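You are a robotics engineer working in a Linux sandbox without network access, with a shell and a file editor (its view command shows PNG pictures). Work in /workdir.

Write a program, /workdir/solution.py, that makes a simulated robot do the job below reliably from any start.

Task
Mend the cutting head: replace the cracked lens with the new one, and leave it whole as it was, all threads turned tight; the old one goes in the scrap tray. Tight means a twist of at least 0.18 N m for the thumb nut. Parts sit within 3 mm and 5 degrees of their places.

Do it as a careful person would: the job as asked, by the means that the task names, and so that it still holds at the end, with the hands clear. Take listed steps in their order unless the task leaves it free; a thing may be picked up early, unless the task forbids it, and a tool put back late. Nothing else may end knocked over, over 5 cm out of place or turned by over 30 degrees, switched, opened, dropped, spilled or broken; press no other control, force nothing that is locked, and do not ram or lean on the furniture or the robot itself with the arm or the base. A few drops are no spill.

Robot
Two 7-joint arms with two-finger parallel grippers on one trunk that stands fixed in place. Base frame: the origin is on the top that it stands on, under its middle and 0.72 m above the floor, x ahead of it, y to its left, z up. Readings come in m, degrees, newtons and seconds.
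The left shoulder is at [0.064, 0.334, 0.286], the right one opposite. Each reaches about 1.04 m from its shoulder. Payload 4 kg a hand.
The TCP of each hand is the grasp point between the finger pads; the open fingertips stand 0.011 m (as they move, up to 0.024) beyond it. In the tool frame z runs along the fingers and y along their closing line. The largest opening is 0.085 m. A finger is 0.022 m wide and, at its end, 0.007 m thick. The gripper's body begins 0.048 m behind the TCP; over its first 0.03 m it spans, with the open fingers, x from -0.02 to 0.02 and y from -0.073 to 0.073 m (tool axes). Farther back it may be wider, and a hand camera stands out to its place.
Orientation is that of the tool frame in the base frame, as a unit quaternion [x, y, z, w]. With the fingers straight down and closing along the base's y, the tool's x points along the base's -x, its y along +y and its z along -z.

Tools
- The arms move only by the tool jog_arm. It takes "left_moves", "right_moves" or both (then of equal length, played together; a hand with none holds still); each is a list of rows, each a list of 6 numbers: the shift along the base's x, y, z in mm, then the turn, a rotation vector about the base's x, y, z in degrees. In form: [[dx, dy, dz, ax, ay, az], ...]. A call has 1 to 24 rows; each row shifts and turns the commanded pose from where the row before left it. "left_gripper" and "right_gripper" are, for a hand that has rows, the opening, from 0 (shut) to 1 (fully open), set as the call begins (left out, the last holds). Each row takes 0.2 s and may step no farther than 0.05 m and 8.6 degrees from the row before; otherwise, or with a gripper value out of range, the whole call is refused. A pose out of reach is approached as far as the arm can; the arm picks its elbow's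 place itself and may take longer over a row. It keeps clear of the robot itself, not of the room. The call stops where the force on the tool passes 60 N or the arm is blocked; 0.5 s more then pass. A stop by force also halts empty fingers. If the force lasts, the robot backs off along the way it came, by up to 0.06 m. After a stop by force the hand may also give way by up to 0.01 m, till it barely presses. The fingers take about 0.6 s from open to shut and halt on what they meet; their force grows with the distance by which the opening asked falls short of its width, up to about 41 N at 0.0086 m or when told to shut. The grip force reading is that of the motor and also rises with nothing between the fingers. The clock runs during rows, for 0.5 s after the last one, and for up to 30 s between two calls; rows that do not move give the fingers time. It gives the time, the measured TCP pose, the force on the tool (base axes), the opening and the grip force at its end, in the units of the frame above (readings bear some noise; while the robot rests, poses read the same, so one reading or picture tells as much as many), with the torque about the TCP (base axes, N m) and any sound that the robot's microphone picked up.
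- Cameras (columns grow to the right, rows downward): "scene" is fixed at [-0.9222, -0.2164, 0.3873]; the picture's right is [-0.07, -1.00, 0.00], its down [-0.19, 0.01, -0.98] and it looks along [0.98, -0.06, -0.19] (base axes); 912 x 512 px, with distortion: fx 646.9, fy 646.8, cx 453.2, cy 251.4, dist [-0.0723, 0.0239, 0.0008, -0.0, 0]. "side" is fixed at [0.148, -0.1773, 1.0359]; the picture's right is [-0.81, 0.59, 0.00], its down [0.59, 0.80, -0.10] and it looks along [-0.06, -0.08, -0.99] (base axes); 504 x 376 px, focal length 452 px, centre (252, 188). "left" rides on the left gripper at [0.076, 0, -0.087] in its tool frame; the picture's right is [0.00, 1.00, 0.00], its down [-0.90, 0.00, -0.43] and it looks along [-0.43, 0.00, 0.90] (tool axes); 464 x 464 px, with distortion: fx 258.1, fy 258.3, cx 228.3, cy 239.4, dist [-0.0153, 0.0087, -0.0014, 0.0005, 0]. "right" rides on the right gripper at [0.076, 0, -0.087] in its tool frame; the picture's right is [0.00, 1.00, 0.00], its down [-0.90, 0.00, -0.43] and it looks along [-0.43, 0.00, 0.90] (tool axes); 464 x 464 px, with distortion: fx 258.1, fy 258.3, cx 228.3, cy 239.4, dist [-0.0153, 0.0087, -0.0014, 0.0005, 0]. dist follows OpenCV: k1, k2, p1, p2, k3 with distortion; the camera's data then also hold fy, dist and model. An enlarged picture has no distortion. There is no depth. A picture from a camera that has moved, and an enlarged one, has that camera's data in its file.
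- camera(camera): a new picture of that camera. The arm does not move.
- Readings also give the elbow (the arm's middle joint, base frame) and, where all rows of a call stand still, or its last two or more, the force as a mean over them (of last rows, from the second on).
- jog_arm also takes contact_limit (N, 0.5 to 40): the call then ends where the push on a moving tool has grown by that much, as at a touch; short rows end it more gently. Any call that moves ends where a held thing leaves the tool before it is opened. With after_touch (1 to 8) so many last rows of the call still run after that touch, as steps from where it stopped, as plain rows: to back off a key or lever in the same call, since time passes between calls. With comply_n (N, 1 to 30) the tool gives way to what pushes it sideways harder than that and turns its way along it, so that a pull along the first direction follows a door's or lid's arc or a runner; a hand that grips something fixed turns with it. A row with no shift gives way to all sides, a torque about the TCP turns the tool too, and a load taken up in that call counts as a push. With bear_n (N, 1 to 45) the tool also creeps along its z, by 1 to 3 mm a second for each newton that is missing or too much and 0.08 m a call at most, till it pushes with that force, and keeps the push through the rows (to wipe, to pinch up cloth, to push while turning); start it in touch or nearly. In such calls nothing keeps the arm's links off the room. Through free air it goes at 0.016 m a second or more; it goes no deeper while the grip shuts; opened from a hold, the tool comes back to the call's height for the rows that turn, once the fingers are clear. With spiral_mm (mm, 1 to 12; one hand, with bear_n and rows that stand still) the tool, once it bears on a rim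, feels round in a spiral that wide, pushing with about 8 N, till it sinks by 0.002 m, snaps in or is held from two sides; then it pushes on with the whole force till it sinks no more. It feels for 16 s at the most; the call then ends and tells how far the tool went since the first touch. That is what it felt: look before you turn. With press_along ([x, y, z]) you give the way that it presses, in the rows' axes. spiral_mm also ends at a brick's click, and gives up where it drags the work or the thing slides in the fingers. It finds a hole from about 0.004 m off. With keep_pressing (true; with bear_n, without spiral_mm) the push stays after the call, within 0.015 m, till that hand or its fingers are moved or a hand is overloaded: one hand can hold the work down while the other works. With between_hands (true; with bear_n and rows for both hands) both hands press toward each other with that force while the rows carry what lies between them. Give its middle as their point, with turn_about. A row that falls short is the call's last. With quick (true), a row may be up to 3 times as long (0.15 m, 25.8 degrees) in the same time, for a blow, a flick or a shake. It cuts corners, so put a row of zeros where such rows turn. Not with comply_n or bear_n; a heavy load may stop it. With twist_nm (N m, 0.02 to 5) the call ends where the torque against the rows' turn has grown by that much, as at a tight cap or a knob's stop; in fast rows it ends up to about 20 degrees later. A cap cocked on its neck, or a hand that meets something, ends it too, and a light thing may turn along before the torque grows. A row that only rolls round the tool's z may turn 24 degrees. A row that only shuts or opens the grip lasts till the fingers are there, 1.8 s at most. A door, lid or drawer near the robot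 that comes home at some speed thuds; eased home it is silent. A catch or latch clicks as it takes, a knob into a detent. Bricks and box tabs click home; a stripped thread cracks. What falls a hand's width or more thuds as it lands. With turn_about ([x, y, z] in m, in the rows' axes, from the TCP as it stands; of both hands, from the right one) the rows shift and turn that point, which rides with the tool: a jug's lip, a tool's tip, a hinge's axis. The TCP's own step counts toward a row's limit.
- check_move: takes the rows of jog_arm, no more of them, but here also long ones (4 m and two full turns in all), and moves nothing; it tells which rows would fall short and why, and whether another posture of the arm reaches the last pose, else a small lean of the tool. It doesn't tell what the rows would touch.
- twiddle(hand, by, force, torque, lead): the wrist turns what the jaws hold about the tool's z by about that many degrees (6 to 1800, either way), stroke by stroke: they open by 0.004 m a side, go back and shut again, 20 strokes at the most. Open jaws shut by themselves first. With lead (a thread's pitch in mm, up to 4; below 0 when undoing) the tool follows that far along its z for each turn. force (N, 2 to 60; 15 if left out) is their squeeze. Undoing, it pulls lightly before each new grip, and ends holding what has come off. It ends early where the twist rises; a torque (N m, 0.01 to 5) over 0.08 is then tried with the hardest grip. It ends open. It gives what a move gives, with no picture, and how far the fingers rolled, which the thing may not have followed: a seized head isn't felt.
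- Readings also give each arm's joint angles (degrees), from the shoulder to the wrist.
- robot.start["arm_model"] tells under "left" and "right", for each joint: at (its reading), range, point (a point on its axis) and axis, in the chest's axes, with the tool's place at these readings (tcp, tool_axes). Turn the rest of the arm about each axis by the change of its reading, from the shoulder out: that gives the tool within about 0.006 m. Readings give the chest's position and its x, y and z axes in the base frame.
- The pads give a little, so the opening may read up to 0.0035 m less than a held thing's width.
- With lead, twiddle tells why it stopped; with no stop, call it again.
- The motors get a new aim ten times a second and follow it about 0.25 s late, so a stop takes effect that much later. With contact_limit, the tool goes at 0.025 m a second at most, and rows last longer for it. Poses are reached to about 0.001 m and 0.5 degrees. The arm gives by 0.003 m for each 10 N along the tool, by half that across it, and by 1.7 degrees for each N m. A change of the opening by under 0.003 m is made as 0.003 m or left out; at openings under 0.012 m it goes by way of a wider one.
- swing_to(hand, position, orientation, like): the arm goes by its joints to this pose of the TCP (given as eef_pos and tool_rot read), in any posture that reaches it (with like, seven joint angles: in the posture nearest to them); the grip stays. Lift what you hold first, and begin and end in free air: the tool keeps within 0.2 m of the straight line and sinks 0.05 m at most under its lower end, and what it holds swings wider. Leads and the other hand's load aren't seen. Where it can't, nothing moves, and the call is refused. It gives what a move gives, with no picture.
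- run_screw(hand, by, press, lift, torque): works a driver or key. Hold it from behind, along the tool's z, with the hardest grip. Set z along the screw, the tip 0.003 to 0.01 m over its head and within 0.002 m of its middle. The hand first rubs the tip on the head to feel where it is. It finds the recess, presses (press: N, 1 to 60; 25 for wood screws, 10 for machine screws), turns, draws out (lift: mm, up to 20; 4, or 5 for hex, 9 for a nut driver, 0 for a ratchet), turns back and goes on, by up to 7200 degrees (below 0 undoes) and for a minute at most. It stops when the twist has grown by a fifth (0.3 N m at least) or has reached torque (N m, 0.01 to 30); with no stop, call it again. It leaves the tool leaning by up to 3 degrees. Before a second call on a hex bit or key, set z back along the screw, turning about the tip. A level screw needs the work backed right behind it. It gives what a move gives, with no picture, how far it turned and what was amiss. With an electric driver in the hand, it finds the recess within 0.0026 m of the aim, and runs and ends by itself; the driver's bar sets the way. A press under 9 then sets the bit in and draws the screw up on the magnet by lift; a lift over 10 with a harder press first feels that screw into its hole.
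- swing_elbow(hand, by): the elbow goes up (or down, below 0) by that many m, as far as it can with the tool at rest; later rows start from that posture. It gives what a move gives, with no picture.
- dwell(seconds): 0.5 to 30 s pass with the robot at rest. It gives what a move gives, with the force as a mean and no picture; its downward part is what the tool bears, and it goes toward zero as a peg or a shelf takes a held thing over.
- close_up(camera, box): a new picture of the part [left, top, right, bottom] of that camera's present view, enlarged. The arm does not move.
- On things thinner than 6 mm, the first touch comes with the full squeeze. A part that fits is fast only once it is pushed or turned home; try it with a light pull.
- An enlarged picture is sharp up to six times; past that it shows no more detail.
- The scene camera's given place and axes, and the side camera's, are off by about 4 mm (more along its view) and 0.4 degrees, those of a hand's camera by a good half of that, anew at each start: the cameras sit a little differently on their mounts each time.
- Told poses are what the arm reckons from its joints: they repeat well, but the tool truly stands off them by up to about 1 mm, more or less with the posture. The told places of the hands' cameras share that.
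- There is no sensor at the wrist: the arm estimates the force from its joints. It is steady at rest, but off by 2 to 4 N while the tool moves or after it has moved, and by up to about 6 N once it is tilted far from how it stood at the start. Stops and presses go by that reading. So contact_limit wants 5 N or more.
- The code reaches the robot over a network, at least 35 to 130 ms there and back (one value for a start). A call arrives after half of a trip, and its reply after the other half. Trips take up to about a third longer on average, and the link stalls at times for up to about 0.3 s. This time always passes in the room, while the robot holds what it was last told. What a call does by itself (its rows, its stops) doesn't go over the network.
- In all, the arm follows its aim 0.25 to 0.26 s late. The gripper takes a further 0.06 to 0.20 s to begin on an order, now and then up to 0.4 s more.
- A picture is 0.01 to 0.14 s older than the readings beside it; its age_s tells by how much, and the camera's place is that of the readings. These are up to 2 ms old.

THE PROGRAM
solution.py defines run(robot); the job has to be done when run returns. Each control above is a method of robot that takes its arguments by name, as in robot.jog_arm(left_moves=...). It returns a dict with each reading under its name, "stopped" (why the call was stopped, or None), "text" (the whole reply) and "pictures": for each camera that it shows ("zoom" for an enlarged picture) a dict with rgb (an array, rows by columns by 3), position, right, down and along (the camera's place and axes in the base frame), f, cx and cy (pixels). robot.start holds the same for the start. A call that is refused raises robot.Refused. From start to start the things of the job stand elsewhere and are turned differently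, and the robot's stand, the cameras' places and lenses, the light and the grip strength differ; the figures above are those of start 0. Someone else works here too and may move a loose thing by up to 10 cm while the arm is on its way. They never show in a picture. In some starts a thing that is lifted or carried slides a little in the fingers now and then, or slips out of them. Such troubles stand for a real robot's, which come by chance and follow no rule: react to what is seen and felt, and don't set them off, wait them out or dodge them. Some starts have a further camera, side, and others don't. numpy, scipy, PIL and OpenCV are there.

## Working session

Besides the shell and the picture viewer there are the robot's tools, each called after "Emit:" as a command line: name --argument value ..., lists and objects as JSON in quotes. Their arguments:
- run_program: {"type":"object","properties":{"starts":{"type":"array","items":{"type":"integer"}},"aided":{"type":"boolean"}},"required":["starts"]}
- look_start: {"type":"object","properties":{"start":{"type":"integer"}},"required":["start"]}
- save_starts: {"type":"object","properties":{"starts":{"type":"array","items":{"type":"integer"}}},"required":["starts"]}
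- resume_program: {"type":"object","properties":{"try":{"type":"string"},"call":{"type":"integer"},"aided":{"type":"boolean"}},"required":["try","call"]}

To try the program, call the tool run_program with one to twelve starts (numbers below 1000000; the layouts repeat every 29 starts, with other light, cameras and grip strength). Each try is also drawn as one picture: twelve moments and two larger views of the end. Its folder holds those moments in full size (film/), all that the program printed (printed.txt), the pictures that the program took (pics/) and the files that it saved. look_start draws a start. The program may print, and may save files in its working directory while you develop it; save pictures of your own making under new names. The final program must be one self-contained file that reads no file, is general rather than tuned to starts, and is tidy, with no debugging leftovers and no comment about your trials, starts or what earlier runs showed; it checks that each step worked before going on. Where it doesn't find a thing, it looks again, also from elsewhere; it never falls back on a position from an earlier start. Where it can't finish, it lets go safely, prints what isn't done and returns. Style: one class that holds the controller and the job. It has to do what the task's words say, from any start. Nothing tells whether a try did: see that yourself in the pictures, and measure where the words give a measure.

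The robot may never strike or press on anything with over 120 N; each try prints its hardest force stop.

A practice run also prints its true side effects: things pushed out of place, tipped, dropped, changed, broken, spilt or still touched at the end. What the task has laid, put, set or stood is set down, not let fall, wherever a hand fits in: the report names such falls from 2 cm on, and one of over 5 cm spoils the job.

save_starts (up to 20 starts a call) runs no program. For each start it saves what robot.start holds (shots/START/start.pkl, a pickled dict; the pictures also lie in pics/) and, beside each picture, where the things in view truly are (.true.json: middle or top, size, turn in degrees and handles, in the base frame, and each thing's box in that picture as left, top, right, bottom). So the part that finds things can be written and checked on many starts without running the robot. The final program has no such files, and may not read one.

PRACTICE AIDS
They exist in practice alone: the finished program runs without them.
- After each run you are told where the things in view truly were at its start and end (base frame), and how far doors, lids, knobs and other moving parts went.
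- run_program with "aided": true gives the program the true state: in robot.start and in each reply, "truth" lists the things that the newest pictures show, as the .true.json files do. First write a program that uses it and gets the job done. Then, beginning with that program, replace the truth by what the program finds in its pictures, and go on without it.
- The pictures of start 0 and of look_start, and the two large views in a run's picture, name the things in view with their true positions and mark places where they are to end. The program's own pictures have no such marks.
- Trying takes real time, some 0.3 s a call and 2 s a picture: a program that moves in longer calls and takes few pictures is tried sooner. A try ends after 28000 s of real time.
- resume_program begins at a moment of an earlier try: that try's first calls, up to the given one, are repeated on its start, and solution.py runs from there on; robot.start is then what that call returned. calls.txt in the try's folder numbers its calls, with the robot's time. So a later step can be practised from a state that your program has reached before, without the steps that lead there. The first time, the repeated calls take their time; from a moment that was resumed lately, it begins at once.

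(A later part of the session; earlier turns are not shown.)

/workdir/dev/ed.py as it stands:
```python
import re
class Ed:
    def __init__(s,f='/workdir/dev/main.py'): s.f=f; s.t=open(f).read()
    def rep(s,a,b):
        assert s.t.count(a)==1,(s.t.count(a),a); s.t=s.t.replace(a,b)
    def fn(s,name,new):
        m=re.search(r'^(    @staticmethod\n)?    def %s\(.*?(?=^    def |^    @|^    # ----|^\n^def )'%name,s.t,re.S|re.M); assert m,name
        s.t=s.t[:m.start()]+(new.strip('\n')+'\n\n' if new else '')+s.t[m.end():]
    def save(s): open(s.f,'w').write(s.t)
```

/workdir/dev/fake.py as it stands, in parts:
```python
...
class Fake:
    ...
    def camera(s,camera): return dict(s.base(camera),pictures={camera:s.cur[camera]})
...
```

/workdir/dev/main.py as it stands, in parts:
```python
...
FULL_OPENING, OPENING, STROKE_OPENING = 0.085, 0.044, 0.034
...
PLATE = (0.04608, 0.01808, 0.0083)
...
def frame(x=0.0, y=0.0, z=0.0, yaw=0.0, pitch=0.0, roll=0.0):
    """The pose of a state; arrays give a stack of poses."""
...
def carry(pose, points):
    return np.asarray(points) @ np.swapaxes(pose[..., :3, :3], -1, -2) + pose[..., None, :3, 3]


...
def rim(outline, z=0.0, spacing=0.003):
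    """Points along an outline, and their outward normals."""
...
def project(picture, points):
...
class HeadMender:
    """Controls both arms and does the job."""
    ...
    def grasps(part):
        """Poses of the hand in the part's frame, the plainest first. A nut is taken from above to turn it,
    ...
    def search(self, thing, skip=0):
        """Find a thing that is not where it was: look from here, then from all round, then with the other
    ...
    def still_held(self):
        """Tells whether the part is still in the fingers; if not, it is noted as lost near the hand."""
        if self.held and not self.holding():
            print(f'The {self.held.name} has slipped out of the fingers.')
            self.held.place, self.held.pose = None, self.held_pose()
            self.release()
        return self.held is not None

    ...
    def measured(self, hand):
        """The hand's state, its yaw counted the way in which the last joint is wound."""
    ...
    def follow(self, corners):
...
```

```bash
cd /workdir; cp dev/main.py solution.py; python3 - <<'E'
import re
def load(p):
    L=[l.split() for l in open(p)]
    t=[float(l[1]) for l in L]; n=[l[3] for l in L]
    return t,n
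a=load('runs/037_start50004/calls.txt'); b=load('runs/038_start50004/calls.txt')
for t,n in (a,b):
    s=''
    for i in range(len(t)):
        d=t[i]-(t[i-1] if i else 0)
        c={'jog_arm':'','camera':'CAM','close_up':'Z','check_move':'c','swing_to':'SW','swing_elbow':'EL'}[n[i]]
        if c in('Z','CAM'): s+='\n%d %.0fs %s '%(i+1,t[i],c)
        elif c=='c': s+='c '
        else: s+='%s%.1f '%(c,d)
    print(s); print('=====')
E
python3 - <<'E'
import re
rows=[]
for l in open('/workdir/runs/038_start50004/log.txt'):
    m=re.search(r' F \[(\S+) (\S+) (\S+)\]',l)
    if m:
        f=sum(float(x)**2 for x in m.groups())**.5; rows.append((f,l[:190].rstrip()))
for f,l in sorted(rows,reverse=True)[:10]: print(round(f),l)
E
```

```text
0.8 0.8 5.1 
4 7s CAM 
5 8s Z 
6 10s Z 
7 11s Z 
8 11s CAM 2.5 
10 13s CAM 
11 14s CAM 4.2 
13 18s CAM 
14 18s CAM 2.4 SW5.9 1.2 c 2.5 
20 30s CAM 
21 30s Z c 2.6 
24 33s CAM 
25 33s Z c 2.6 
28 36s CAM 
29 36s Z c 2.6 0.8 1.7 1.7 c 2.2 0.9 c 3.9 1.0 c 3.8 1.0 c 4.1 1.1 c 3.8 1.0 c 3.8 0.8 1.1 c 3.8 1.0 c 3.9 1.1 c 3.9 0.9 c 3.8 1.0 c 3.9 1.4 c 3.8 0.8 1.0 c 3.9 0.9 c 3.9 0.9 c 3.9 1.2 c 3.9 0.7 1.2 c 3.8 1.6 c 3.9 0.9 c 3.9 1.2 0.7 1.0 c 3.9 0.7 1.0 c 3.9 1.1 1.2 c 4.0 0.8 0.7 0.8 3.3 1.1 1.0 1.9 
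114 167s Z c 2.2 0.8 0.7 0.8 1.8 1.1 c 2.3 1.1 c 3.9 1.1 c 3.8 1.6 c 3.8 0.8 1.2 c 3.8 1.0 c 3.9 0.9 c 3.8 1.4 c 3.8 0.8 1.0 c 3.9 1.0 c 3.9 1.2 c 3.9 1.4 c 3.9 0.8 0.9 c 3.9 1.2 c 3.9 1.0 c 3.9 1.4 c 3.9 1.2 c 3.8 1.0 c 3.8 0.8 1.2 c 3.9 1.2 0.7 1.0 c 3.9 1.1 c 3.9 1.1 1.0 c 4.5 3.0 1.0 2.1 
197 296s Z c 2.0 0.7 0.8 0.8 2.3 1.2 1.8 c 2.4 0.7 0.8 2.0 1.9 1.0 2.2 
214 318s Z c 1.8 0.8 0.7 2.8 1.7 2.0 c 2.8 2.9 1.6 2.2 
227 337s Z c 2.2 0.8 3.1 1.7 2.2 c 4.0 0.8 0.9 0.8 3.0 0.9 2.2 
242 360s Z c 3.7 0.8 0.8 3.6 1.7 2.5 c 5.4 
252 379s Z c 0.8 
255 380s Z 
256 380s Z 0.8 0.8 0.8 3.3 0.7 1.4 2.2 
264 390s Z 
265 390s Z c 5.4 2.0 
269 398s Z 0.9 3.0 1.6 2.0 c 3.0 
276 408s Z 1.0 2.0 3.4 1.4 2.6 
282 419s Z c 3.8 
285 423s Z 0.9 0.7 0.8 3.2 1.5 2.0 c 3.9 
294 436s Z 0.8 0.8 0.7 2.0 2.8 1.4 2.2 
302 447s Z c 2.1 
305 449s Z 0.8 0.8 0.8 3.0 1.6 2.0 c 2.8 
314 461s Z 0.8 0.8 1.0 2.0 2.1 1.0 2.0 
322 471s Z c 1.8 
325 473s Z 3.0 1.1 2.0 c 2.2 
331 481s Z 0.8 0.8 0.8 0.8 0.7 0.8 2.0 1.6 1.3 1.8 
342 493s Z c 2.8 
345 496s Z 2.8 1.2 2.0 c 1.7 
351 504s Z 1.0 2.0 c 3.3 1.4 c 3.8 0.8 1.2 c 3.9 1.0 c 3.8 0.8 1.2 c 4.7 1.1 1.6 1.7 c 3.9 0.7 1.0 c 3.9 1.0 c 4.0 1.2 c 3.9 1.0 c 3.9 1.2 c 4.6 1.7 c 3.9 1.1 c 4.6 1.8 c 3.9 0.8 0.9 c 3.9 0.9 c 3.8 1.0 c 4.6 2.1 c 3.8 0.8 0.8 1.2 c 3.4 c 0.7 0.8 0.8 1.5 1.7 c 3.8 1.2 c 0.7 0.8 0.8 0.8 0.7 0.8 0.8 0.8 0.7 0.8 0.8 0.9 0.7 0.8 0.8 0.7 0.8 1.2 1.4 
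447 640s Z c 1.7 
450 642s Z 0.8 2.8 1.7 2.0 c 2.2 
457 652s Z 0.8 0.8 0.8 0.8 2.0 c 3.4 1.0 c 4.0 1.1 c 3.9 0.9 c 3.9 1.1 c 3.9 1.1 0.8 1.0 c 3.9 0.8 1.2 c 3.9 0.9 c 3.9 1.2 c 3.9 0.9 c 3.9 1.1 c 3.9 0.9 c 4.0 1.1 c 3.9 0.9 c 4.0 0.7 1.0 c 4.6 1.9 c 3.8 1.0 c 3.8 1.0 c 3.8 0.8 1.0 c 3.4 c 0.7 0.8 0.8 0.8 0.9 c 3.8 1.0 c 0.8 0.8 0.8 0.7 0.8 0.8 0.7 0.8 0.8 0.8 0.7 0.8 0.8 0.7 0.8 0.8 0.8 0.7 0.8 1.0 1.4 
555 782s Z c 4.4 
558 786s Z 
559 786s Z 0.8 0.8 c 2.8 
=====
0.8 0.8 5.1 
4 7s CAM 
5 8s Z 
6 10s Z 
7 11s Z 
8 11s CAM 2.5 
10 13s CAM 
11 13s CAM 4.2 
13 18s CAM 
14 18s CAM 2.3 SW5.9 1.2 c 2.7 
20 30s CAM 
21 30s Z c 2.5 
24 33s CAM 
25 33s Z c 2.6 
28 36s CAM 
29 36s Z c 2.6 0.8 0.7 1.8 1.0 c 2.1 1.0 c 3.7 1.2 c 3.7 1.0 c 3.7 0.8 1.0 c 3.8 1.0 c 3.7 1.2 c 3.8 0.9 c 3.8 1.1 c 3.8 0.9 c 3.9 0.7 1.2 c 3.8 1.0 c 3.8 1.2 c 3.9 1.0 c 3.9 1.0 c 3.9 0.9 c 3.9 0.7 1.0 c 3.9 1.1 c 3.9 1.1 c 3.9 1.2 0.7 1.0 c 3.9 0.7 1.0 c 3.9 1.2 1.2 c 4.2 0.8 3.5 0.8 1.4 2.2 
113 165s Z c 2.3 0.8 0.8 1.7 1.2 c 2.2 1.0 c 3.9 1.1 c 3.9 1.2 c 3.8 1.0 c 3.9 1.1 c 3.8 1.2 c 3.9 1.0 c 4.0 0.7 1.0 c 3.7 1.0 c 3.8 1.1 c 3.8 0.9 c 3.8 0.7 1.2 c 3.9 1.3 c 3.9 1.0 c 3.9 1.0 c 3.9 1.1 c 3.9 0.9 c 3.9 0.8 1.2 c 3.9 1.2 0.8 0.9 c 3.9 1.2 c 3.9 1.2 1.2 c 4.5 3.4 1.0 1.9 
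194 292s Z c 2.1 0.8 2.4 1.7 1.7 c 2.2 0.7 3.3 1.0 1.9 
207 310s Z c 1.7 0.8 0.8 0.8 2.7 1.5 2.0 c 2.2 0.8 0.8 0.7 3.2 1.1 1.0 2.0 
225 333s Z c 1.8 0.9 3.2 1.6 2.2 c 3.2 0.8 0.8 1.5 3.7 1.0 2.2 
240 356s Z c 3.0 3.6 1.4 2.6 c 3.7 1.2 
249 372s CAM 
250 372s Z c 1.9 
253 375s Z 0.9 2.8 1.7 2.0 c 3.6 
260 386s Z c 0.8 
263 387s Z 
264 387s Z 0.8 0.7 0.8 3.1 1.1 0.9 2.0 
272 397s Z 
273 397s Z c 5.4 2.0 
277 404s Z 0.9 0.7 0.8 2.9 1.7 2.0 c 3.0 
286 417s Z 0.8 0.8 0.8 1.9 3.4 1.0 2.8 
294 428s Z c 3.1 
297 432s Z 0.8 0.8 0.8 2.7 1.5 2.0 c 3.2 
306 443s Z 0.8 0.8 0.8 0.7 0.8 2.0 2.7 1.9 2.1 
316 456s Z c 1.6 
319 458s Z 0.9 2.9 1.5 2.0 c 2.2 
326 467s Z 0.8 0.8 2.0 2.1 1.2 2.0 
333 476s Z c 1.8 
336 478s Z 
337 479s CAM 
338 479s Z c 5.3 
341 486s Z 0.8 0.8 3.2 1.7 1.9 c 5.4 1.2 
350 501s Z 0.8 0.8 2.0 1.6 0.9 1.8 
357 509s Z c 3.6 
360 512s Z 0.8 2.8 1.6 2.0 c 1.8 
367 522s Z 0.9 0.9 2.0 c 2.2 1.4 c 3.9 0.8 1.0 c 4.7 1.9 c 3.8 1.0 c 3.9 1.1 0.8 1.0 c 3.9 1.0 c 4.0 0.9 c 3.9 0.7 1.2 c 3.9 0.9 c 3.9 1.3 c 3.9 1.2 c 4.0 1.2 c 4.7 1.7 c 3.9 0.7 1.0 c 3.8 1.0 c 3.8 1.0 c 4.6 1.8 c 3.9 0.8 1.1 c 4.1 c 1.5 0.8 0.8 0.7 1.8 c 3.8 0.8 1.1 c 0.8 0.8 0.7 0.8 0.8 0.8 0.7 0.8 0.8 0.7 0.8 0.8 1.5 0.8 0.8 0.7 0.8 1.7 1.4 
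463 656s Z c 2.2 
466 659s Z 0.9 0.7 0.8 3.0 1.1 1.7 1.2 
474 668s CAM 
475 668s Z c 0.8 
478 670s Z 3.1 1.6 2.0 c 1.9 
484 679s Z 0.9 0.7 0.8 0.9 0.8 2.0 c 3.4 1.4 c 3.8 0.8 1.0 c 4.7 1.7 c 3.9 1.0 c 4.8 1.1 1.6 1.7 c 3.9 1.1 c 3.9 1.0 c 3.9 0.8 1.2 c 3.9 1.0 c 3.9 1.1 c 3.9 1.0 c 3.9 0.8 1.2 c 3.9 1.0 c 3.9 1.2 c 3.9 1.4 c 3.9 0.8 1.0 c 4.5 1.8 c 4.0 1.1 c 3.5 c 0.8 0.8 0.7 0.8 1.0 c 3.8 1.1 c 0.8 0.8 0.7 0.8 0.8 0.7 0.8 0.8 0.8 0.7 0.8 0.8 0.7 0.8 0.8 0.8 0.7 1.2 1.4 
582 814s Z c 3.9 
585 818s Z 
586 818s Z 0.8 0.8 c 2.6 
=====
12 #506 713s l comes_free<screw [420.1 35.9 133.4 -149.5 0.0 -0.1] F [3.3 -1.5 -11.7] T0.05 w26.0 j3,7 [-24 96] e63
12 #386 551s l comes_free<screw [420.1 103.7 133.6 -142.3 -0.1 -0.0] F [2.9 -1.0 -11.1] T-0.08 w25.7 j3,7 [-18 99] e65
10 #179 268s l comes_free<unscrew [420.1 36.5 134.2 71.4 -0.3 -0.4] F [5.0 -0.3 -8.2] T0.00 w26.0 j3,7 [39 -87] e63
9 #95 138s l comes_free<unscrew [420.0 104.7 132.6 78.2 -0.6 0.1] F [4.4 -0.5 -8.3] T0.08 w25.2 j3,7 [42 -85] e64
6 #110 161s l lower<set_down [349.9 174.7 45.3 -30.0 -0.0 -0.0] F [-0.3 0.3 5.5] T-0.01 w25.7 j3,7 [8 14] e65
5 #372 528s l turn<screw [419.4 103.4 134.2 -142.0 -0.1 -0.1] F [-1.1 0.3 5.3] T0.16 w26.0 j3,7 [-17 99] e65
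5 #291 424s l lower<thread_on [420.3 70.0 61.6 -90.2 -0.0 -0.2] F [-0.5 1.2 5.2] T-0.01 w35.2 j3,7 [-10 46] e62
5 #435 630s l turn<screw [420.3 104.1 129.5 -127.3 -0.0 -0.3] F [0.9 -0.6 -5.0] T0.02 w26.0 j3,7 [-14 86] e65
5 #492 688s l turn<screw [419.3 35.3 134.0 -149.3 0.1 -0.2] F [-1.6 0.8 4.6] T0.00 w25.7 j3,7 [-22 96] e64
5 #490 685s l lower<thread_on [420.7 35.4 134.5 -39.4 0.2 -0.1] F [-1.1 -0.2 4.6] T0.10 w25.7 j3,7 [7 5] e64
```

```bash
cd /workdir; tail -2 runs/037_start50004/calls.txt; cat > solution.py <<'E'
def run(robot):
    s = robot.start
    print(s.get('stopped'), s['clock'], s['left_eef_pos'], s['left_force'], s['left_width'])
E
```

```text
562 787.9 s check_move
563 790.7 s jog_arm
```

Emit:
resume_program --try "037_start50004" --call 560

```text
start 50004: the program ran to its end; ended at 787 s after 0 calls; force stops 1, the hardest at 60 N; side effects: none; picture: runs/039_start50004/film.png
truly, at the start (base frame, m): new lens middle [0.413, -0.087, 0.006], turned 49.0 degrees; spacer plate middle [0.42, 0.07, 0.053], turned 90.0 degrees; window cell middle [0.42, 0.07, 0.064], turned 90.0 degrees; nozzle block middle [0.42, 0.07, 0.086], turned 90.0 degrees; thumb nut middle [0.42, 0.036, 0.101], turned 90.0 degrees; thumb nut middle [0.42, 0.104, 0.101], turned 90.0 degrees; cracked lens middle [0.42, 0.07, 0.042], turned 90.0 degrees; scrap top [0.453, 0.275, 0.004], turned 57.0 degrees; scrap tray middle [0.453, 0.275, 0.015], turned 57.0 degrees; leaflet middle [0.172, 0.025, 0.133], turned 87.0 degrees
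truly, at the end (base frame, m): new lens middle [0.42, 0.069, 0.042], turned 90.0 degrees; spacer plate middle [0.42, 0.07, 0.053], turned 90.0 degrees; window cell middle [0.42, 0.069, 0.064], turned 90.0 degrees; nozzle block middle [0.42, 0.07, 0.086], turned 90.0 degrees; thumb nut middle [0.42, 0.036, 0.101], turned 93.0 degrees; thumb nut middle [0.42, 0.104, 0.101], turned 122.0 degrees; cracked lens middle [0.453, 0.276, 0.01], turned -123.0 degrees; scrap top [0.453, 0.275, 0.004], turned 57.0 degrees; scrap tray middle [0.453, 0.275, 0.015], turned 57.0 degrees; leaflet middle [0.172, 0.025, 0.133], turned 87.0 degrees
None 787.0 [0.4121, 0.2361, 0.1992] [-0.1, -0.7, -0.9] 0.0444
```

Emit:
resume_program --try "037_start50004" --call 350

```text
start 50004: the program ran to its end; ended at 504 s after 0 calls; force stops 1, the hardest at 60 N; side effects: ch nut1 is still touched; picture: runs/040_start50004/film.png
truly, at the start (base frame, m): new lens middle [0.413, -0.087, 0.006], turned 49.0 degrees; spacer plate middle [0.42, 0.07, 0.053], turned 90.0 degrees; window cell middle [0.42, 0.07, 0.064], turned 90.0 degrees; nozzle block middle [0.42, 0.07, 0.086], turned 90.0 degrees; thumb nut middle [0.42, 0.036, 0.101], turned 90.0 degrees; thumb nut middle [0.42, 0.104, 0.101], turned 90.0 degrees; cracked lens middle [0.42, 0.07, 0.042], turned 90.0 degrees; scrap top [0.453, 0.275, 0.004], turned 57.0 degrees; scrap tray middle [0.453, 0.275, 0.015], turned 57.0 degrees; leaflet middle [0.172, 0.025, 0.133], turned 87.0 degrees
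truly, at the end (base frame, m): new lens middle [0.42, 0.069, 0.042], turned 90.0 degrees; spacer plate middle [0.42, 0.07, 0.053], turned 90.0 degrees; window cell middle [0.42, 0.069, 0.064], turned 90.0 degrees; nozzle block middle [0.42, 0.07, 0.087], turned 90.0 degrees; thumb nut middle [0.325, 0.038, 0.018], turned 112.0 degrees; thumb nut middle [0.42, 0.104, 0.128], turned 142.0 degrees; cracked lens middle [0.453, 0.276, 0.01], turned -123.0 degrees; scrap top [0.453, 0.275, 0.004], turned 57.0 degrees; scrap tray middle [0.453, 0.275, 0.015], turned 57.0 degrees; leaflet middle [0.172, 0.025, 0.133], turned 87.0 degrees
None 503.6 [0.4196, 0.1042, 0.1544] [0.7, 0.7, 0.9] 0.0257
```

Emit:
resume_program --try "037_start50004" --call 210

```text
start 50004: the program ran to its end; ended at 312 s after 0 calls; force stops 1, the hardest at 60 N; side effects: none; picture: runs/041_start50004/film.png
truly, at the start (base frame, m): new lens middle [0.413, -0.087, 0.006], turned 49.0 degrees; spacer plate middle [0.42, 0.07, 0.053], turned 90.0 degrees; window cell middle [0.42, 0.07, 0.064], turned 90.0 degrees; nozzle block middle [0.42, 0.07, 0.086], turned 90.0 degrees; thumb nut middle [0.42, 0.036, 0.101], turned 90.0 degrees; thumb nut middle [0.42, 0.104, 0.101], turned 90.0 degrees; cracked lens middle [0.42, 0.07, 0.042], turned 90.0 degrees; scrap top [0.453, 0.275, 0.004], turned 57.0 degrees; scrap tray middle [0.453, 0.275, 0.015], turned 57.0 degrees; leaflet middle [0.172, 0.025, 0.133], turned 87.0 degrees
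truly, at the end (base frame, m): new lens middle [0.413, -0.087, 0.006], turned 49.0 degrees; spacer plate middle [0.42, 0.07, 0.053], turned 90.0 degrees; window cell middle [0.42, 0.07, 0.064], turned 90.0 degrees; nozzle block middle [0.528, 0.069, 0.017], turned 90.0 degrees; thumb nut middle [0.325, 0.038, 0.018], turned 112.0 degrees; thumb nut middle [0.338, 0.163, 0.018], turned 134.0 degrees; cracked lens middle [0.42, 0.07, 0.042], turned 90.0 degrees; scrap top [0.453, 0.275, 0.004], turned 57.0 degrees; scrap tray middle [0.453, 0.275, 0.015], turned 57.0 degrees; leaflet middle [0.172, 0.025, 0.133], turned 87.0 degrees
stopped in row 7 (left hand): the force on the tool passed its limit at 60 N (the readings are from after the stop); the commanded pose is now the measured one 312.4 [0.5271, 0.0626, 0.0572] [-0.1, -0.9, 0.2] 0.0352
```

View /workdir/runs/041_start50004/film.png

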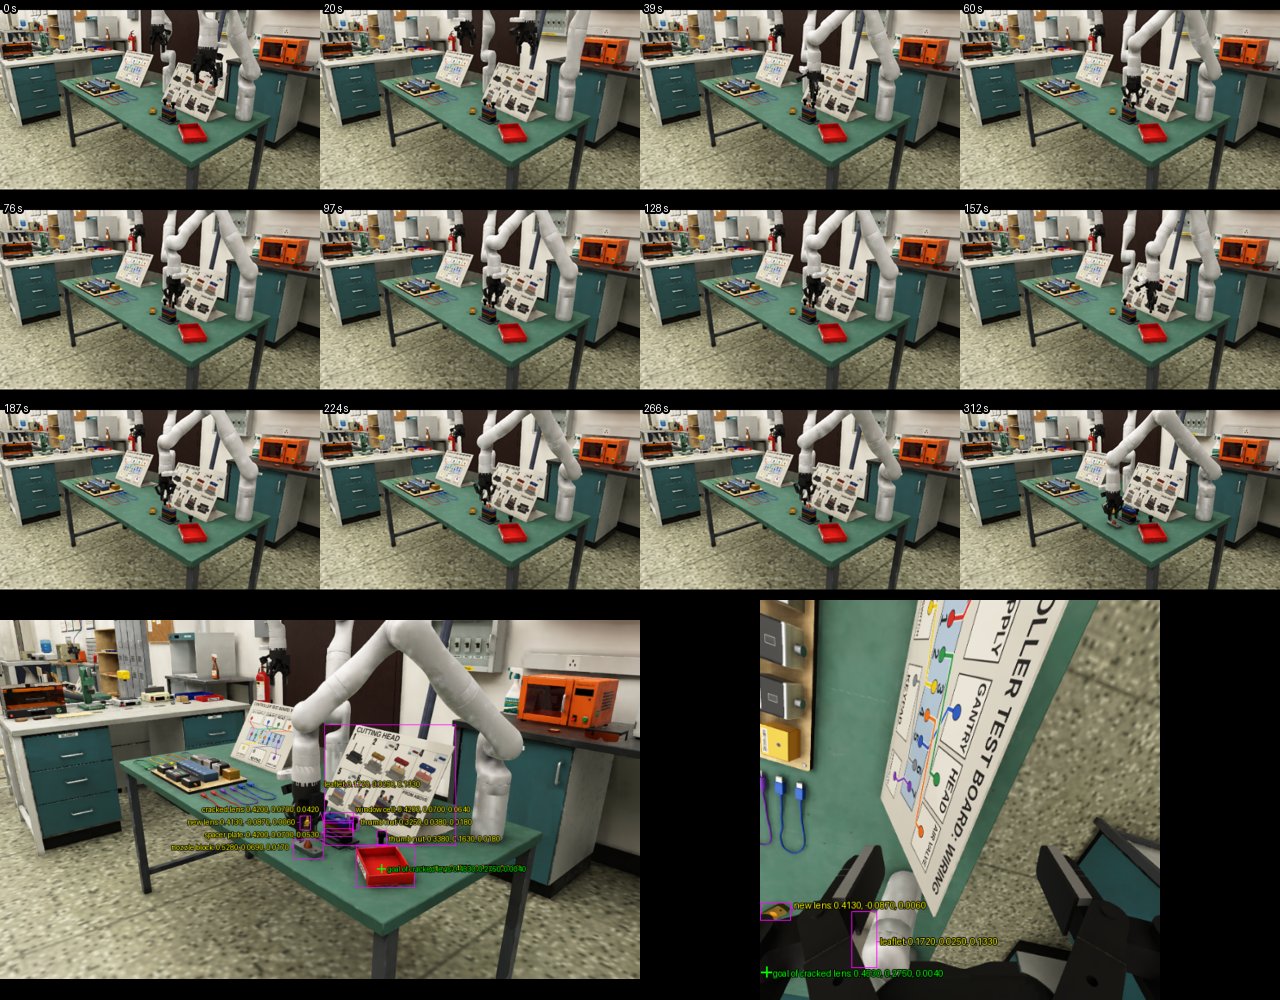

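```bash
cd /workdir; cat > solution.py <<'E'
def run(robot):
    s = robot.start
    print(s['text'][:900])
    robot.camera(camera='left')
E
```

```text
(no output)
```

Emit:
resume_program --try "037_start50004" --call 209

```text
start 50004: the program ran to its end; ended at 310 s after 1 calls; force stops 0; side effects: ch nozzle is still touched; picture: runs/042_start50004/film.png
truly, at the start (base frame, m): new lens middle [0.413, -0.087, 0.006], turned 49.0 degrees; spacer plate middle [0.42, 0.07, 0.053], turned 90.0 degrees; window cell middle [0.42, 0.07, 0.064], turned 90.0 degrees; nozzle block middle [0.42, 0.07, 0.086], turned 90.0 degrees; thumb nut middle [0.42, 0.036, 0.101], turned 90.0 degrees; thumb nut middle [0.42, 0.104, 0.101], turned 90.0 degrees; cracked lens middle [0.42, 0.07, 0.042], turned 90.0 degrees; scrap top [0.453, 0.275, 0.004], turned 57.0 degrees; scrap tray middle [0.453, 0.275, 0.015], turned 57.0 degrees; leaflet middle [0.172, 0.025, 0.133], turned 87.0 degrees
truly, at the end (base frame, m): new lens middle [0.413, -0.087, 0.006], turned 49.0 degrees; spacer plate middle [0.42, 0.07, 0.053], turned 90.0 degrees; window cell middle [0.42, 0.07, 0.064], turned 90.0 degrees; nozzle block middle [0.525, 0.063, 0.073], turned 90.0 degrees; thumb nut middle [0.325, 0.038, 0.018], turned 112.0 degrees; thumb nut middle [0.338, 0.163, 0.018], turned 134.0 degrees; cracked lens middle [0.42, 0.07, 0.042], turned 90.0 degrees; scrap top [0.453, 0.275, 0.004], turned 57.0 degrees; scrap tray middle [0.453, 0.275, 0.015], turned 57.0 degrees; leaflet middle [0.172, 0.025, 0.133], turned 87.0 degrees
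clock: 310.4
left_eef_pos: [0.5249, 0.0628, 0.0812]
left_tool_rot: [0.709, -0.705, 0.001, 0.004]
left_force: [-0.3, 0.1, -1.2]
left_ft_torque: [-0.09, -0.11, -0.04]
left_width: 0.0355
left_gripper_force: 33.6
left_joint angles: [20.9, 45.2, -15.0, 84.6, 12.9, 51.9, 50.1]
left_elbow: [0.3402, 0.2291, 0.5829]
right_eef_pos: [0.0389, -0.7422, 0.3676]
right_tool_rot: [0.809, -0.587, -0.005, -0.009]
right_force: [0.8, 0.9, -0.7]
right_ft_torque: [-0.03, 0.29, 0.05]
right_width: 0.0852
right_gripper_force: 0.0
right_joint angles: [40.2, -24.6, 110.8, 80.0, 22.5, 91.8, 0.8]
right_elbow: [-0.0611, -0.4499, 0.6711]
left joints allow a turn about the tool's z of: [160.0, -280.0]
chest position: [0.0001, 0.0001, 0.2857]
chest axes: [[1.0, 0.0, 0.0], [0.0, 1.0, 0.0], [0.0, 0.0, 1.0]]
```

Emit:
resume_program --try "037_start50004" --call 211

```text
start 50004: the program ran to its end; ended at 315 s after 1 calls; force stops 0; side effects: ch nozzle is still touched; picture: runs/043_start50004/film.png
truly, at the start (base frame, m): new lens middle [0.413, -0.087, 0.006], turned 49.0 degrees; spacer plate middle [0.42, 0.07, 0.053], turned 90.0 degrees; window cell middle [0.42, 0.07, 0.064], turned 90.0 degrees; nozzle block middle [0.42, 0.07, 0.086], turned 90.0 degrees; thumb nut middle [0.42, 0.036, 0.101], turned 90.0 degrees; thumb nut middle [0.42, 0.104, 0.101], turned 90.0 degrees; cracked lens middle [0.42, 0.07, 0.042], turned 90.0 degrees; scrap top [0.453, 0.275, 0.004], turned 57.0 degrees; scrap tray middle [0.453, 0.275, 0.015], turned 57.0 degrees; leaflet middle [0.172, 0.025, 0.133], turned 87.0 degrees
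truly, at the end (base frame, m): new lens middle [0.413, -0.087, 0.006], turned 49.0 degrees; spacer plate middle [0.42, 0.07, 0.053], turned 90.0 degrees; window cell middle [0.42, 0.07, 0.064], turned 90.0 degrees; nozzle block middle [0.526, 0.062, 0.017], turned 90.0 degrees; thumb nut middle [0.325, 0.038, 0.018], turned 112.0 degrees; thumb nut middle [0.338, 0.163, 0.018], turned 134.0 degrees; cracked lens middle [0.42, 0.07, 0.042], turned 90.0 degrees; scrap top [0.453, 0.275, 0.004], turned 57.0 degrees; scrap tray middle [0.453, 0.275, 0.015], turned 57.0 degrees; leaflet middle [0.172, 0.025, 0.133], turned 87.0 degrees
clock: 314.5
left_eef_pos: [0.5255, 0.0623, 0.025]
left_tool_rot: [-0.706, 0.708, 0.0, 0.0]
left_force: [-0.3, -0.1, 0.5]
left_ft_torque: [-0.03, -0.01, -0.05]
left_width: 0.0355
left_gripper_force: 33.6
left_joint angles: [21.9, 50.3, -13.6, 86.4, 14.8, 45.0, 48.8]
left_elbow: [0.3622, 0.2151, 0.5559]
right_eef_pos: [0.0389, -0.7422, 0.3676]
right_tool_rot: [0.809, -0.587, -0.005, -0.009]
right_force: [1.0, 1.0, -0.7]
right_ft_torque: [-0.05, 0.31, 0.05]
right_width: 0.0852
right_gripper_force: 0.0
right_joint angles: [40.2, -24.6, 110.8, 80.0, 22.5, 91.8, 0.8]
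right_elbow: [-0.0611, -0.4499, 0.6711]
left joints allow a turn about the tool's z of: [160.0, -280.0]
chest position: [0.0001, 0.0001, 0.2857]
chest axes: [[1.0, 0.0, 0.0], [0.0, 1.0, 0.0], [0.0, 0.0, 1.0]]
stopped in row 3 (left hand): the force on the tool changed by as much as was asked; the commanded pose now lies on the ro
```

```bash
cd /workdir; cat > solution.py <<'E'
def run(robot):
    def show(s):
        print(' | '.join(l for l in s['text'].split('\n') if not l.startswith(('right', 'chest'))))
    show(robot.start)
    robot.camera(camera='left')
    show(robot.dwell(seconds=1.5))
    robot.camera(camera='left')
E
```

```text
(no output)
```

Emit:
resume_program --try "037_start50004" --call 210

```text
start 50004: the program ran to its end; ended at 316 s after 3 calls; force stops 0; side effects: ch nozzle is still touched; picture: runs/044_start50004/film.png
truly, at the start (base frame, m): new lens middle [0.413, -0.087, 0.006], turned 49.0 degrees; spacer plate middle [0.42, 0.07, 0.053], turned 90.0 degrees; window cell middle [0.42, 0.07, 0.064], turned 90.0 degrees; nozzle block middle [0.42, 0.07, 0.086], turned 90.0 degrees; thumb nut middle [0.42, 0.036, 0.101], turned 90.0 degrees; thumb nut middle [0.42, 0.104, 0.101], turned 90.0 degrees; cracked lens middle [0.42, 0.07, 0.042], turned 90.0 degrees; scrap top [0.453, 0.275, 0.004], turned 57.0 degrees; scrap tray middle [0.453, 0.275, 0.015], turned 57.0 degrees; leaflet middle [0.172, 0.025, 0.133], turned 87.0 degrees
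truly, at the end (base frame, m): new lens middle [0.413, -0.087, 0.006], turned 49.0 degrees; spacer plate middle [0.42, 0.07, 0.053], turned 90.0 degrees; window cell middle [0.42, 0.07, 0.064], turned 90.0 degrees; nozzle block middle [0.525, 0.063, 0.017], turned 90.0 degrees; thumb nut middle [0.325, 0.038, 0.018], turned 112.0 degrees; thumb nut middle [0.338, 0.163, 0.018], turned 134.0 degrees; cracked lens middle [0.42, 0.07, 0.042], turned 90.0 degrees; scrap top [0.453, 0.275, 0.004], turned 57.0 degrees; scrap tray middle [0.453, 0.275, 0.015], turned 57.0 degrees; leaflet middle [0.172, 0.025, 0.133], turned 87.0 degrees
clock: 313.4 | left_eef_pos: [0.5253, 0.0624, 0.0254] | left_tool_rot: [-0.706, 0.708, 0.001, -0.001] | left_force: [0.1, -0.2, -0.7] | left_ft_torque: [0.01, -0.04, 0.03] | left_width: 0.0355 | left_gripper_force: 33.6 | left_joint angles: [21.9, 50.3, -13.6, 86.3, 14.7, 45.2, 48.9] | left_elbow: [0.3622, 0.2151, 0.5559] | left joints allow a turn about the tool's z of: [160.0, -280.0]
clock: 315.5 | left_eef_pos: [0.5254, 0.0625, 0.0252] | left_tool_rot: [-0.706, 0.708, 0.001, -0.001] | left_force: [0.7, -0.5, -0.1] | left_mean force: [0.64, -0.45, -0.26] | left_ft_torque: [-0.01, 0.0, 0.04] | left_width: 0.0355 | left_gripper_force: 33.8 | left_joint angles: [21.9, 50.3, -13.6, 86.3, 14.7, 45.1, 48.9] | left_elbow: [0.3622, 0.2151, 0.5559]
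```

```bash
cd /workdir; cp dev/main.py solution.py; ls runs/044_start50004/pics runs/042_start50004/pics runs/043_start50004/pics; ls runs/037_start50004/pics | grep png | tr '\n' ' '
```

```text
runs/042_start50004/pics:
244_left.json
244_left.png

runs/043_start50004/pics:
247_left.json
247_left.png

runs/044_start50004/pics:
246_left.json
246_left.png
248_left.json
248_left.png
000_left.png 000_right.png 000_scene.png 000_side.png 005_left.png 006_zoom.png 007_zoom.png 008_zoom.png 009_right.png 012_left.png 013_right.png 015_left.png 016_right.png 024_left.png 025_zoom.png 029_left.png 030_zoom.png 033_left.png 034_zoom.png 137_zoom.png 229_zoom.png 248_zoom.png 262_zoom.png 278_zoom.png 289_zoom.png 292_zoom.png 293_zoom.png 301_zoom.png 302_zoom.png 307_zoom.png 314_zoom.png 321_zoom.png 324_zoom.png 333_zoom.png 342_zoom.png 345_zoom.png 354_zoom.png 363_zoom.png 366_zoom.png 372_zoom.png 384_zoom.png 387_zoom.png 393_zoom.png 493_zoom.png 496_zoom.png 504_zoom.png 605_zoom.png 608_zoom.png 609_zoom.png 
```

```bash
cd /workdir; grep -H "passed its limit" runs/*/log.txt | cut -c1-230; echo; grep -h "STOP" runs/*/log.txt | sed -E 's/.*STOP //; s/row [0-9]+//; s/(left|right) hand//; s/[0-9.]+//g' | cut -c1-130 | sort | uniq -c | sort -rn | head; ls runs/*/log.txt | wc -l; cat runs/037_start50004/pics/248_zoom.json | head -c 900
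```

```text
    372 stopped in  (): the force on the tool changed by as much as was asked; the commanded pose now lies on the row's line, as far along
     59 stopped in  (): the held thing left the tool; the commanded pose is now the measured one
     17 stopped in  (): the torque grew by the amount asked; the commanded pose is now the measured one
      6 heard: thud stopped in  (): the held thing left the tool; the commanded pose is now the measured one
      6 head pan, tilt: [, ] stopped in  (): the force on the tool changed by as much as was asked; the commanded pose now lies on the row
      3 the left tool went since the first touch: [-, , -] stopped in  (): it sank and bears again, or is held from two sides; the command
      3 the left tool went since the first touch: [, , -] stopped in  (): it sank and bears again, or is held from two sides; the commande
      1 the right tool went since the first touch: [-, , -] stopped in  (): it sank and bears again, or is held from two sides; the comman
      1 the right tool went since the first touch: [, , -] stopped in  (): it sank and bears again, or is held from two sides; the command
      1 the left upper arm leant on something, up to  N hardest press of base, trunk or arm so far:  N stops so far:  stopped in  (): the 
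172
{"position": [0.5271, -0.0126, 0.1689], "right": [-1.0, -0.0051, -0.0008], "down": [-0.0049, 0.9026, 0.4305], "along": [-0.0015, 0.4305, -0.9026], "f": 723.3, "cx": 223.0, "cy": 250.8, "age_s": 0.138}
```

```bash
cd /workdir/dev; python3 - <<'E'
import json,cv2,numpy as np
from main import *
p=json.load(open('../runs/037_start50004/pics/248_zoom.json'))
im=cv2.imread('../runs/037_start50004/pics/248_zoom.png')
print(p.keys(), im.shape)
p={k:np.array(v,float) for k,v in p.items() if k in ('position','right','down','along','f','fy','cx','cy','dist')}
for xy,c in (((0.5252,0.0626),(0,0,255)),((0.528,0.069),(255,0,0))):
    px=project(p,carry(frame(*xy,0,90),rim(PLATE,0.014)[0]))
    for u in px: cv2.circle(im,(int(u[0]),int(u[1])),2,c,-1)
cv2.imwrite('/tmp/a.png',im)
E
```

```text
dict_keys(['position', 'right', 'down', 'along', 'f', 'cx', 'cy', 'age_s']) (464, 464, 3)
```

View /tmp/a.png

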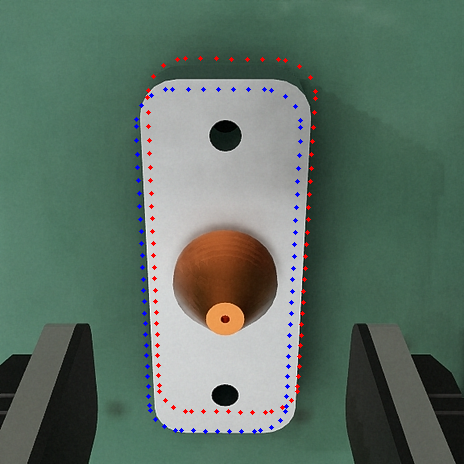

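```bash
cd /workdir/dev; cat > e_.py <<'E'
from ed import Ed
e=Ed()
e.rep("""                self.aim[hand] = way[gaps.argmin()]
                return False
""","""                self.aim[hand] = way[gaps.argmin()]
                if self.held and 'passed its limit' in self.reading['text']:
                    self.squeeze_again()
                return False
""")
e.rep("""    def release(self, opening=OPENING):
""",'''    def squeeze_again(self):
        """A stop by force halts empty fingers; shut them anew, so that the opening tells what they hold."""
        reply = self.robot.jog_arm(**{self.hand + '_moves': [[0] * 6], self.hand + '_gripper': 0})
        self.reading.update(reply, stopped=self.reading['stopped'])
        self.aim[self.hand] = self.measured(self.hand)

    def release(self, opening=OPENING):
''')
e.save()
E
python3 e_.py; diff main_036.py main.py; cat > /tmp/t.py <<'E'
import sys,pickle,glob,numpy as np
sys.path.insert(0,'/workdir/dev')
from main import *
start=pickle.load(open(sorted(glob.glob('/workdir/shots/*/start.pkl'))[0],'rb'))
STOP='stopped in row 7 (left hand): the force on the tool passed its limit at 60 N (the readings are from after the stop); the commanded pose is now the measured one'
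for after in (0.0,0.0355):
    class R:
        Refused=KeyError
        def __init__(s): s.start=start; s.calls=[]
        def jog_arm(s,**k):
            s.calls.append({a:(len(b) if 'moves' in a else b) for a,b in k.items()})
            if len(s.calls)==1: return dict(stopped=STOP,text=STOP,left_width=0.0352)
            return dict(stopped=None,text='',left_width=after)
    r=R(); m=HeadMender(r); m.hand='left'; m.held=m.covers[2]; m.grasp=m.grasps(m.held)[0]; m.reading['left_width']=0.0355
    try: print(after, m.follow([m.aim['left']+(0.05,0,0,0,0,0)]), m.still_held(), r.calls)
    except RuntimeError as e: print(after,'raises:',e,r.calls)
E
python3 /tmp/t.py; cp main.py main_045.py; cp main.py ../solution.py; awk 'length>120' main.py | wc -l; python3 -c "print(50012%29)"
```

```text
1333a1334,1339
>     def squeeze_again(self):
>         """A stop by force halts empty fingers; shut them anew, so that the opening tells what they hold."""
>         reply = self.robot.jog_arm(**{self.hand + '_moves': [[0] * 6], self.hand + '_gripper': 0})
>         self.reading.update(reply, stopped=self.reading['stopped'])
>         self.aim[self.hand] = self.measured(self.hand)
> 
1413a1420,1421
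>                 if self.held and 'passed its limit' in self.reading['text']:
>                     self.squeeze_again()
The nozzle block has slipped out of the fingers.
0.0 True False [{'left_moves': 3}, {'left_moves': 1, 'left_gripper': 0}, {'left_moves': 1, 'left_gripper': 0.5176470588235293}]
0.0355 raises: the arm met something on its way [{'left_moves': 3}, {'left_moves': 1, 'left_gripper': 0}]
0
16
```

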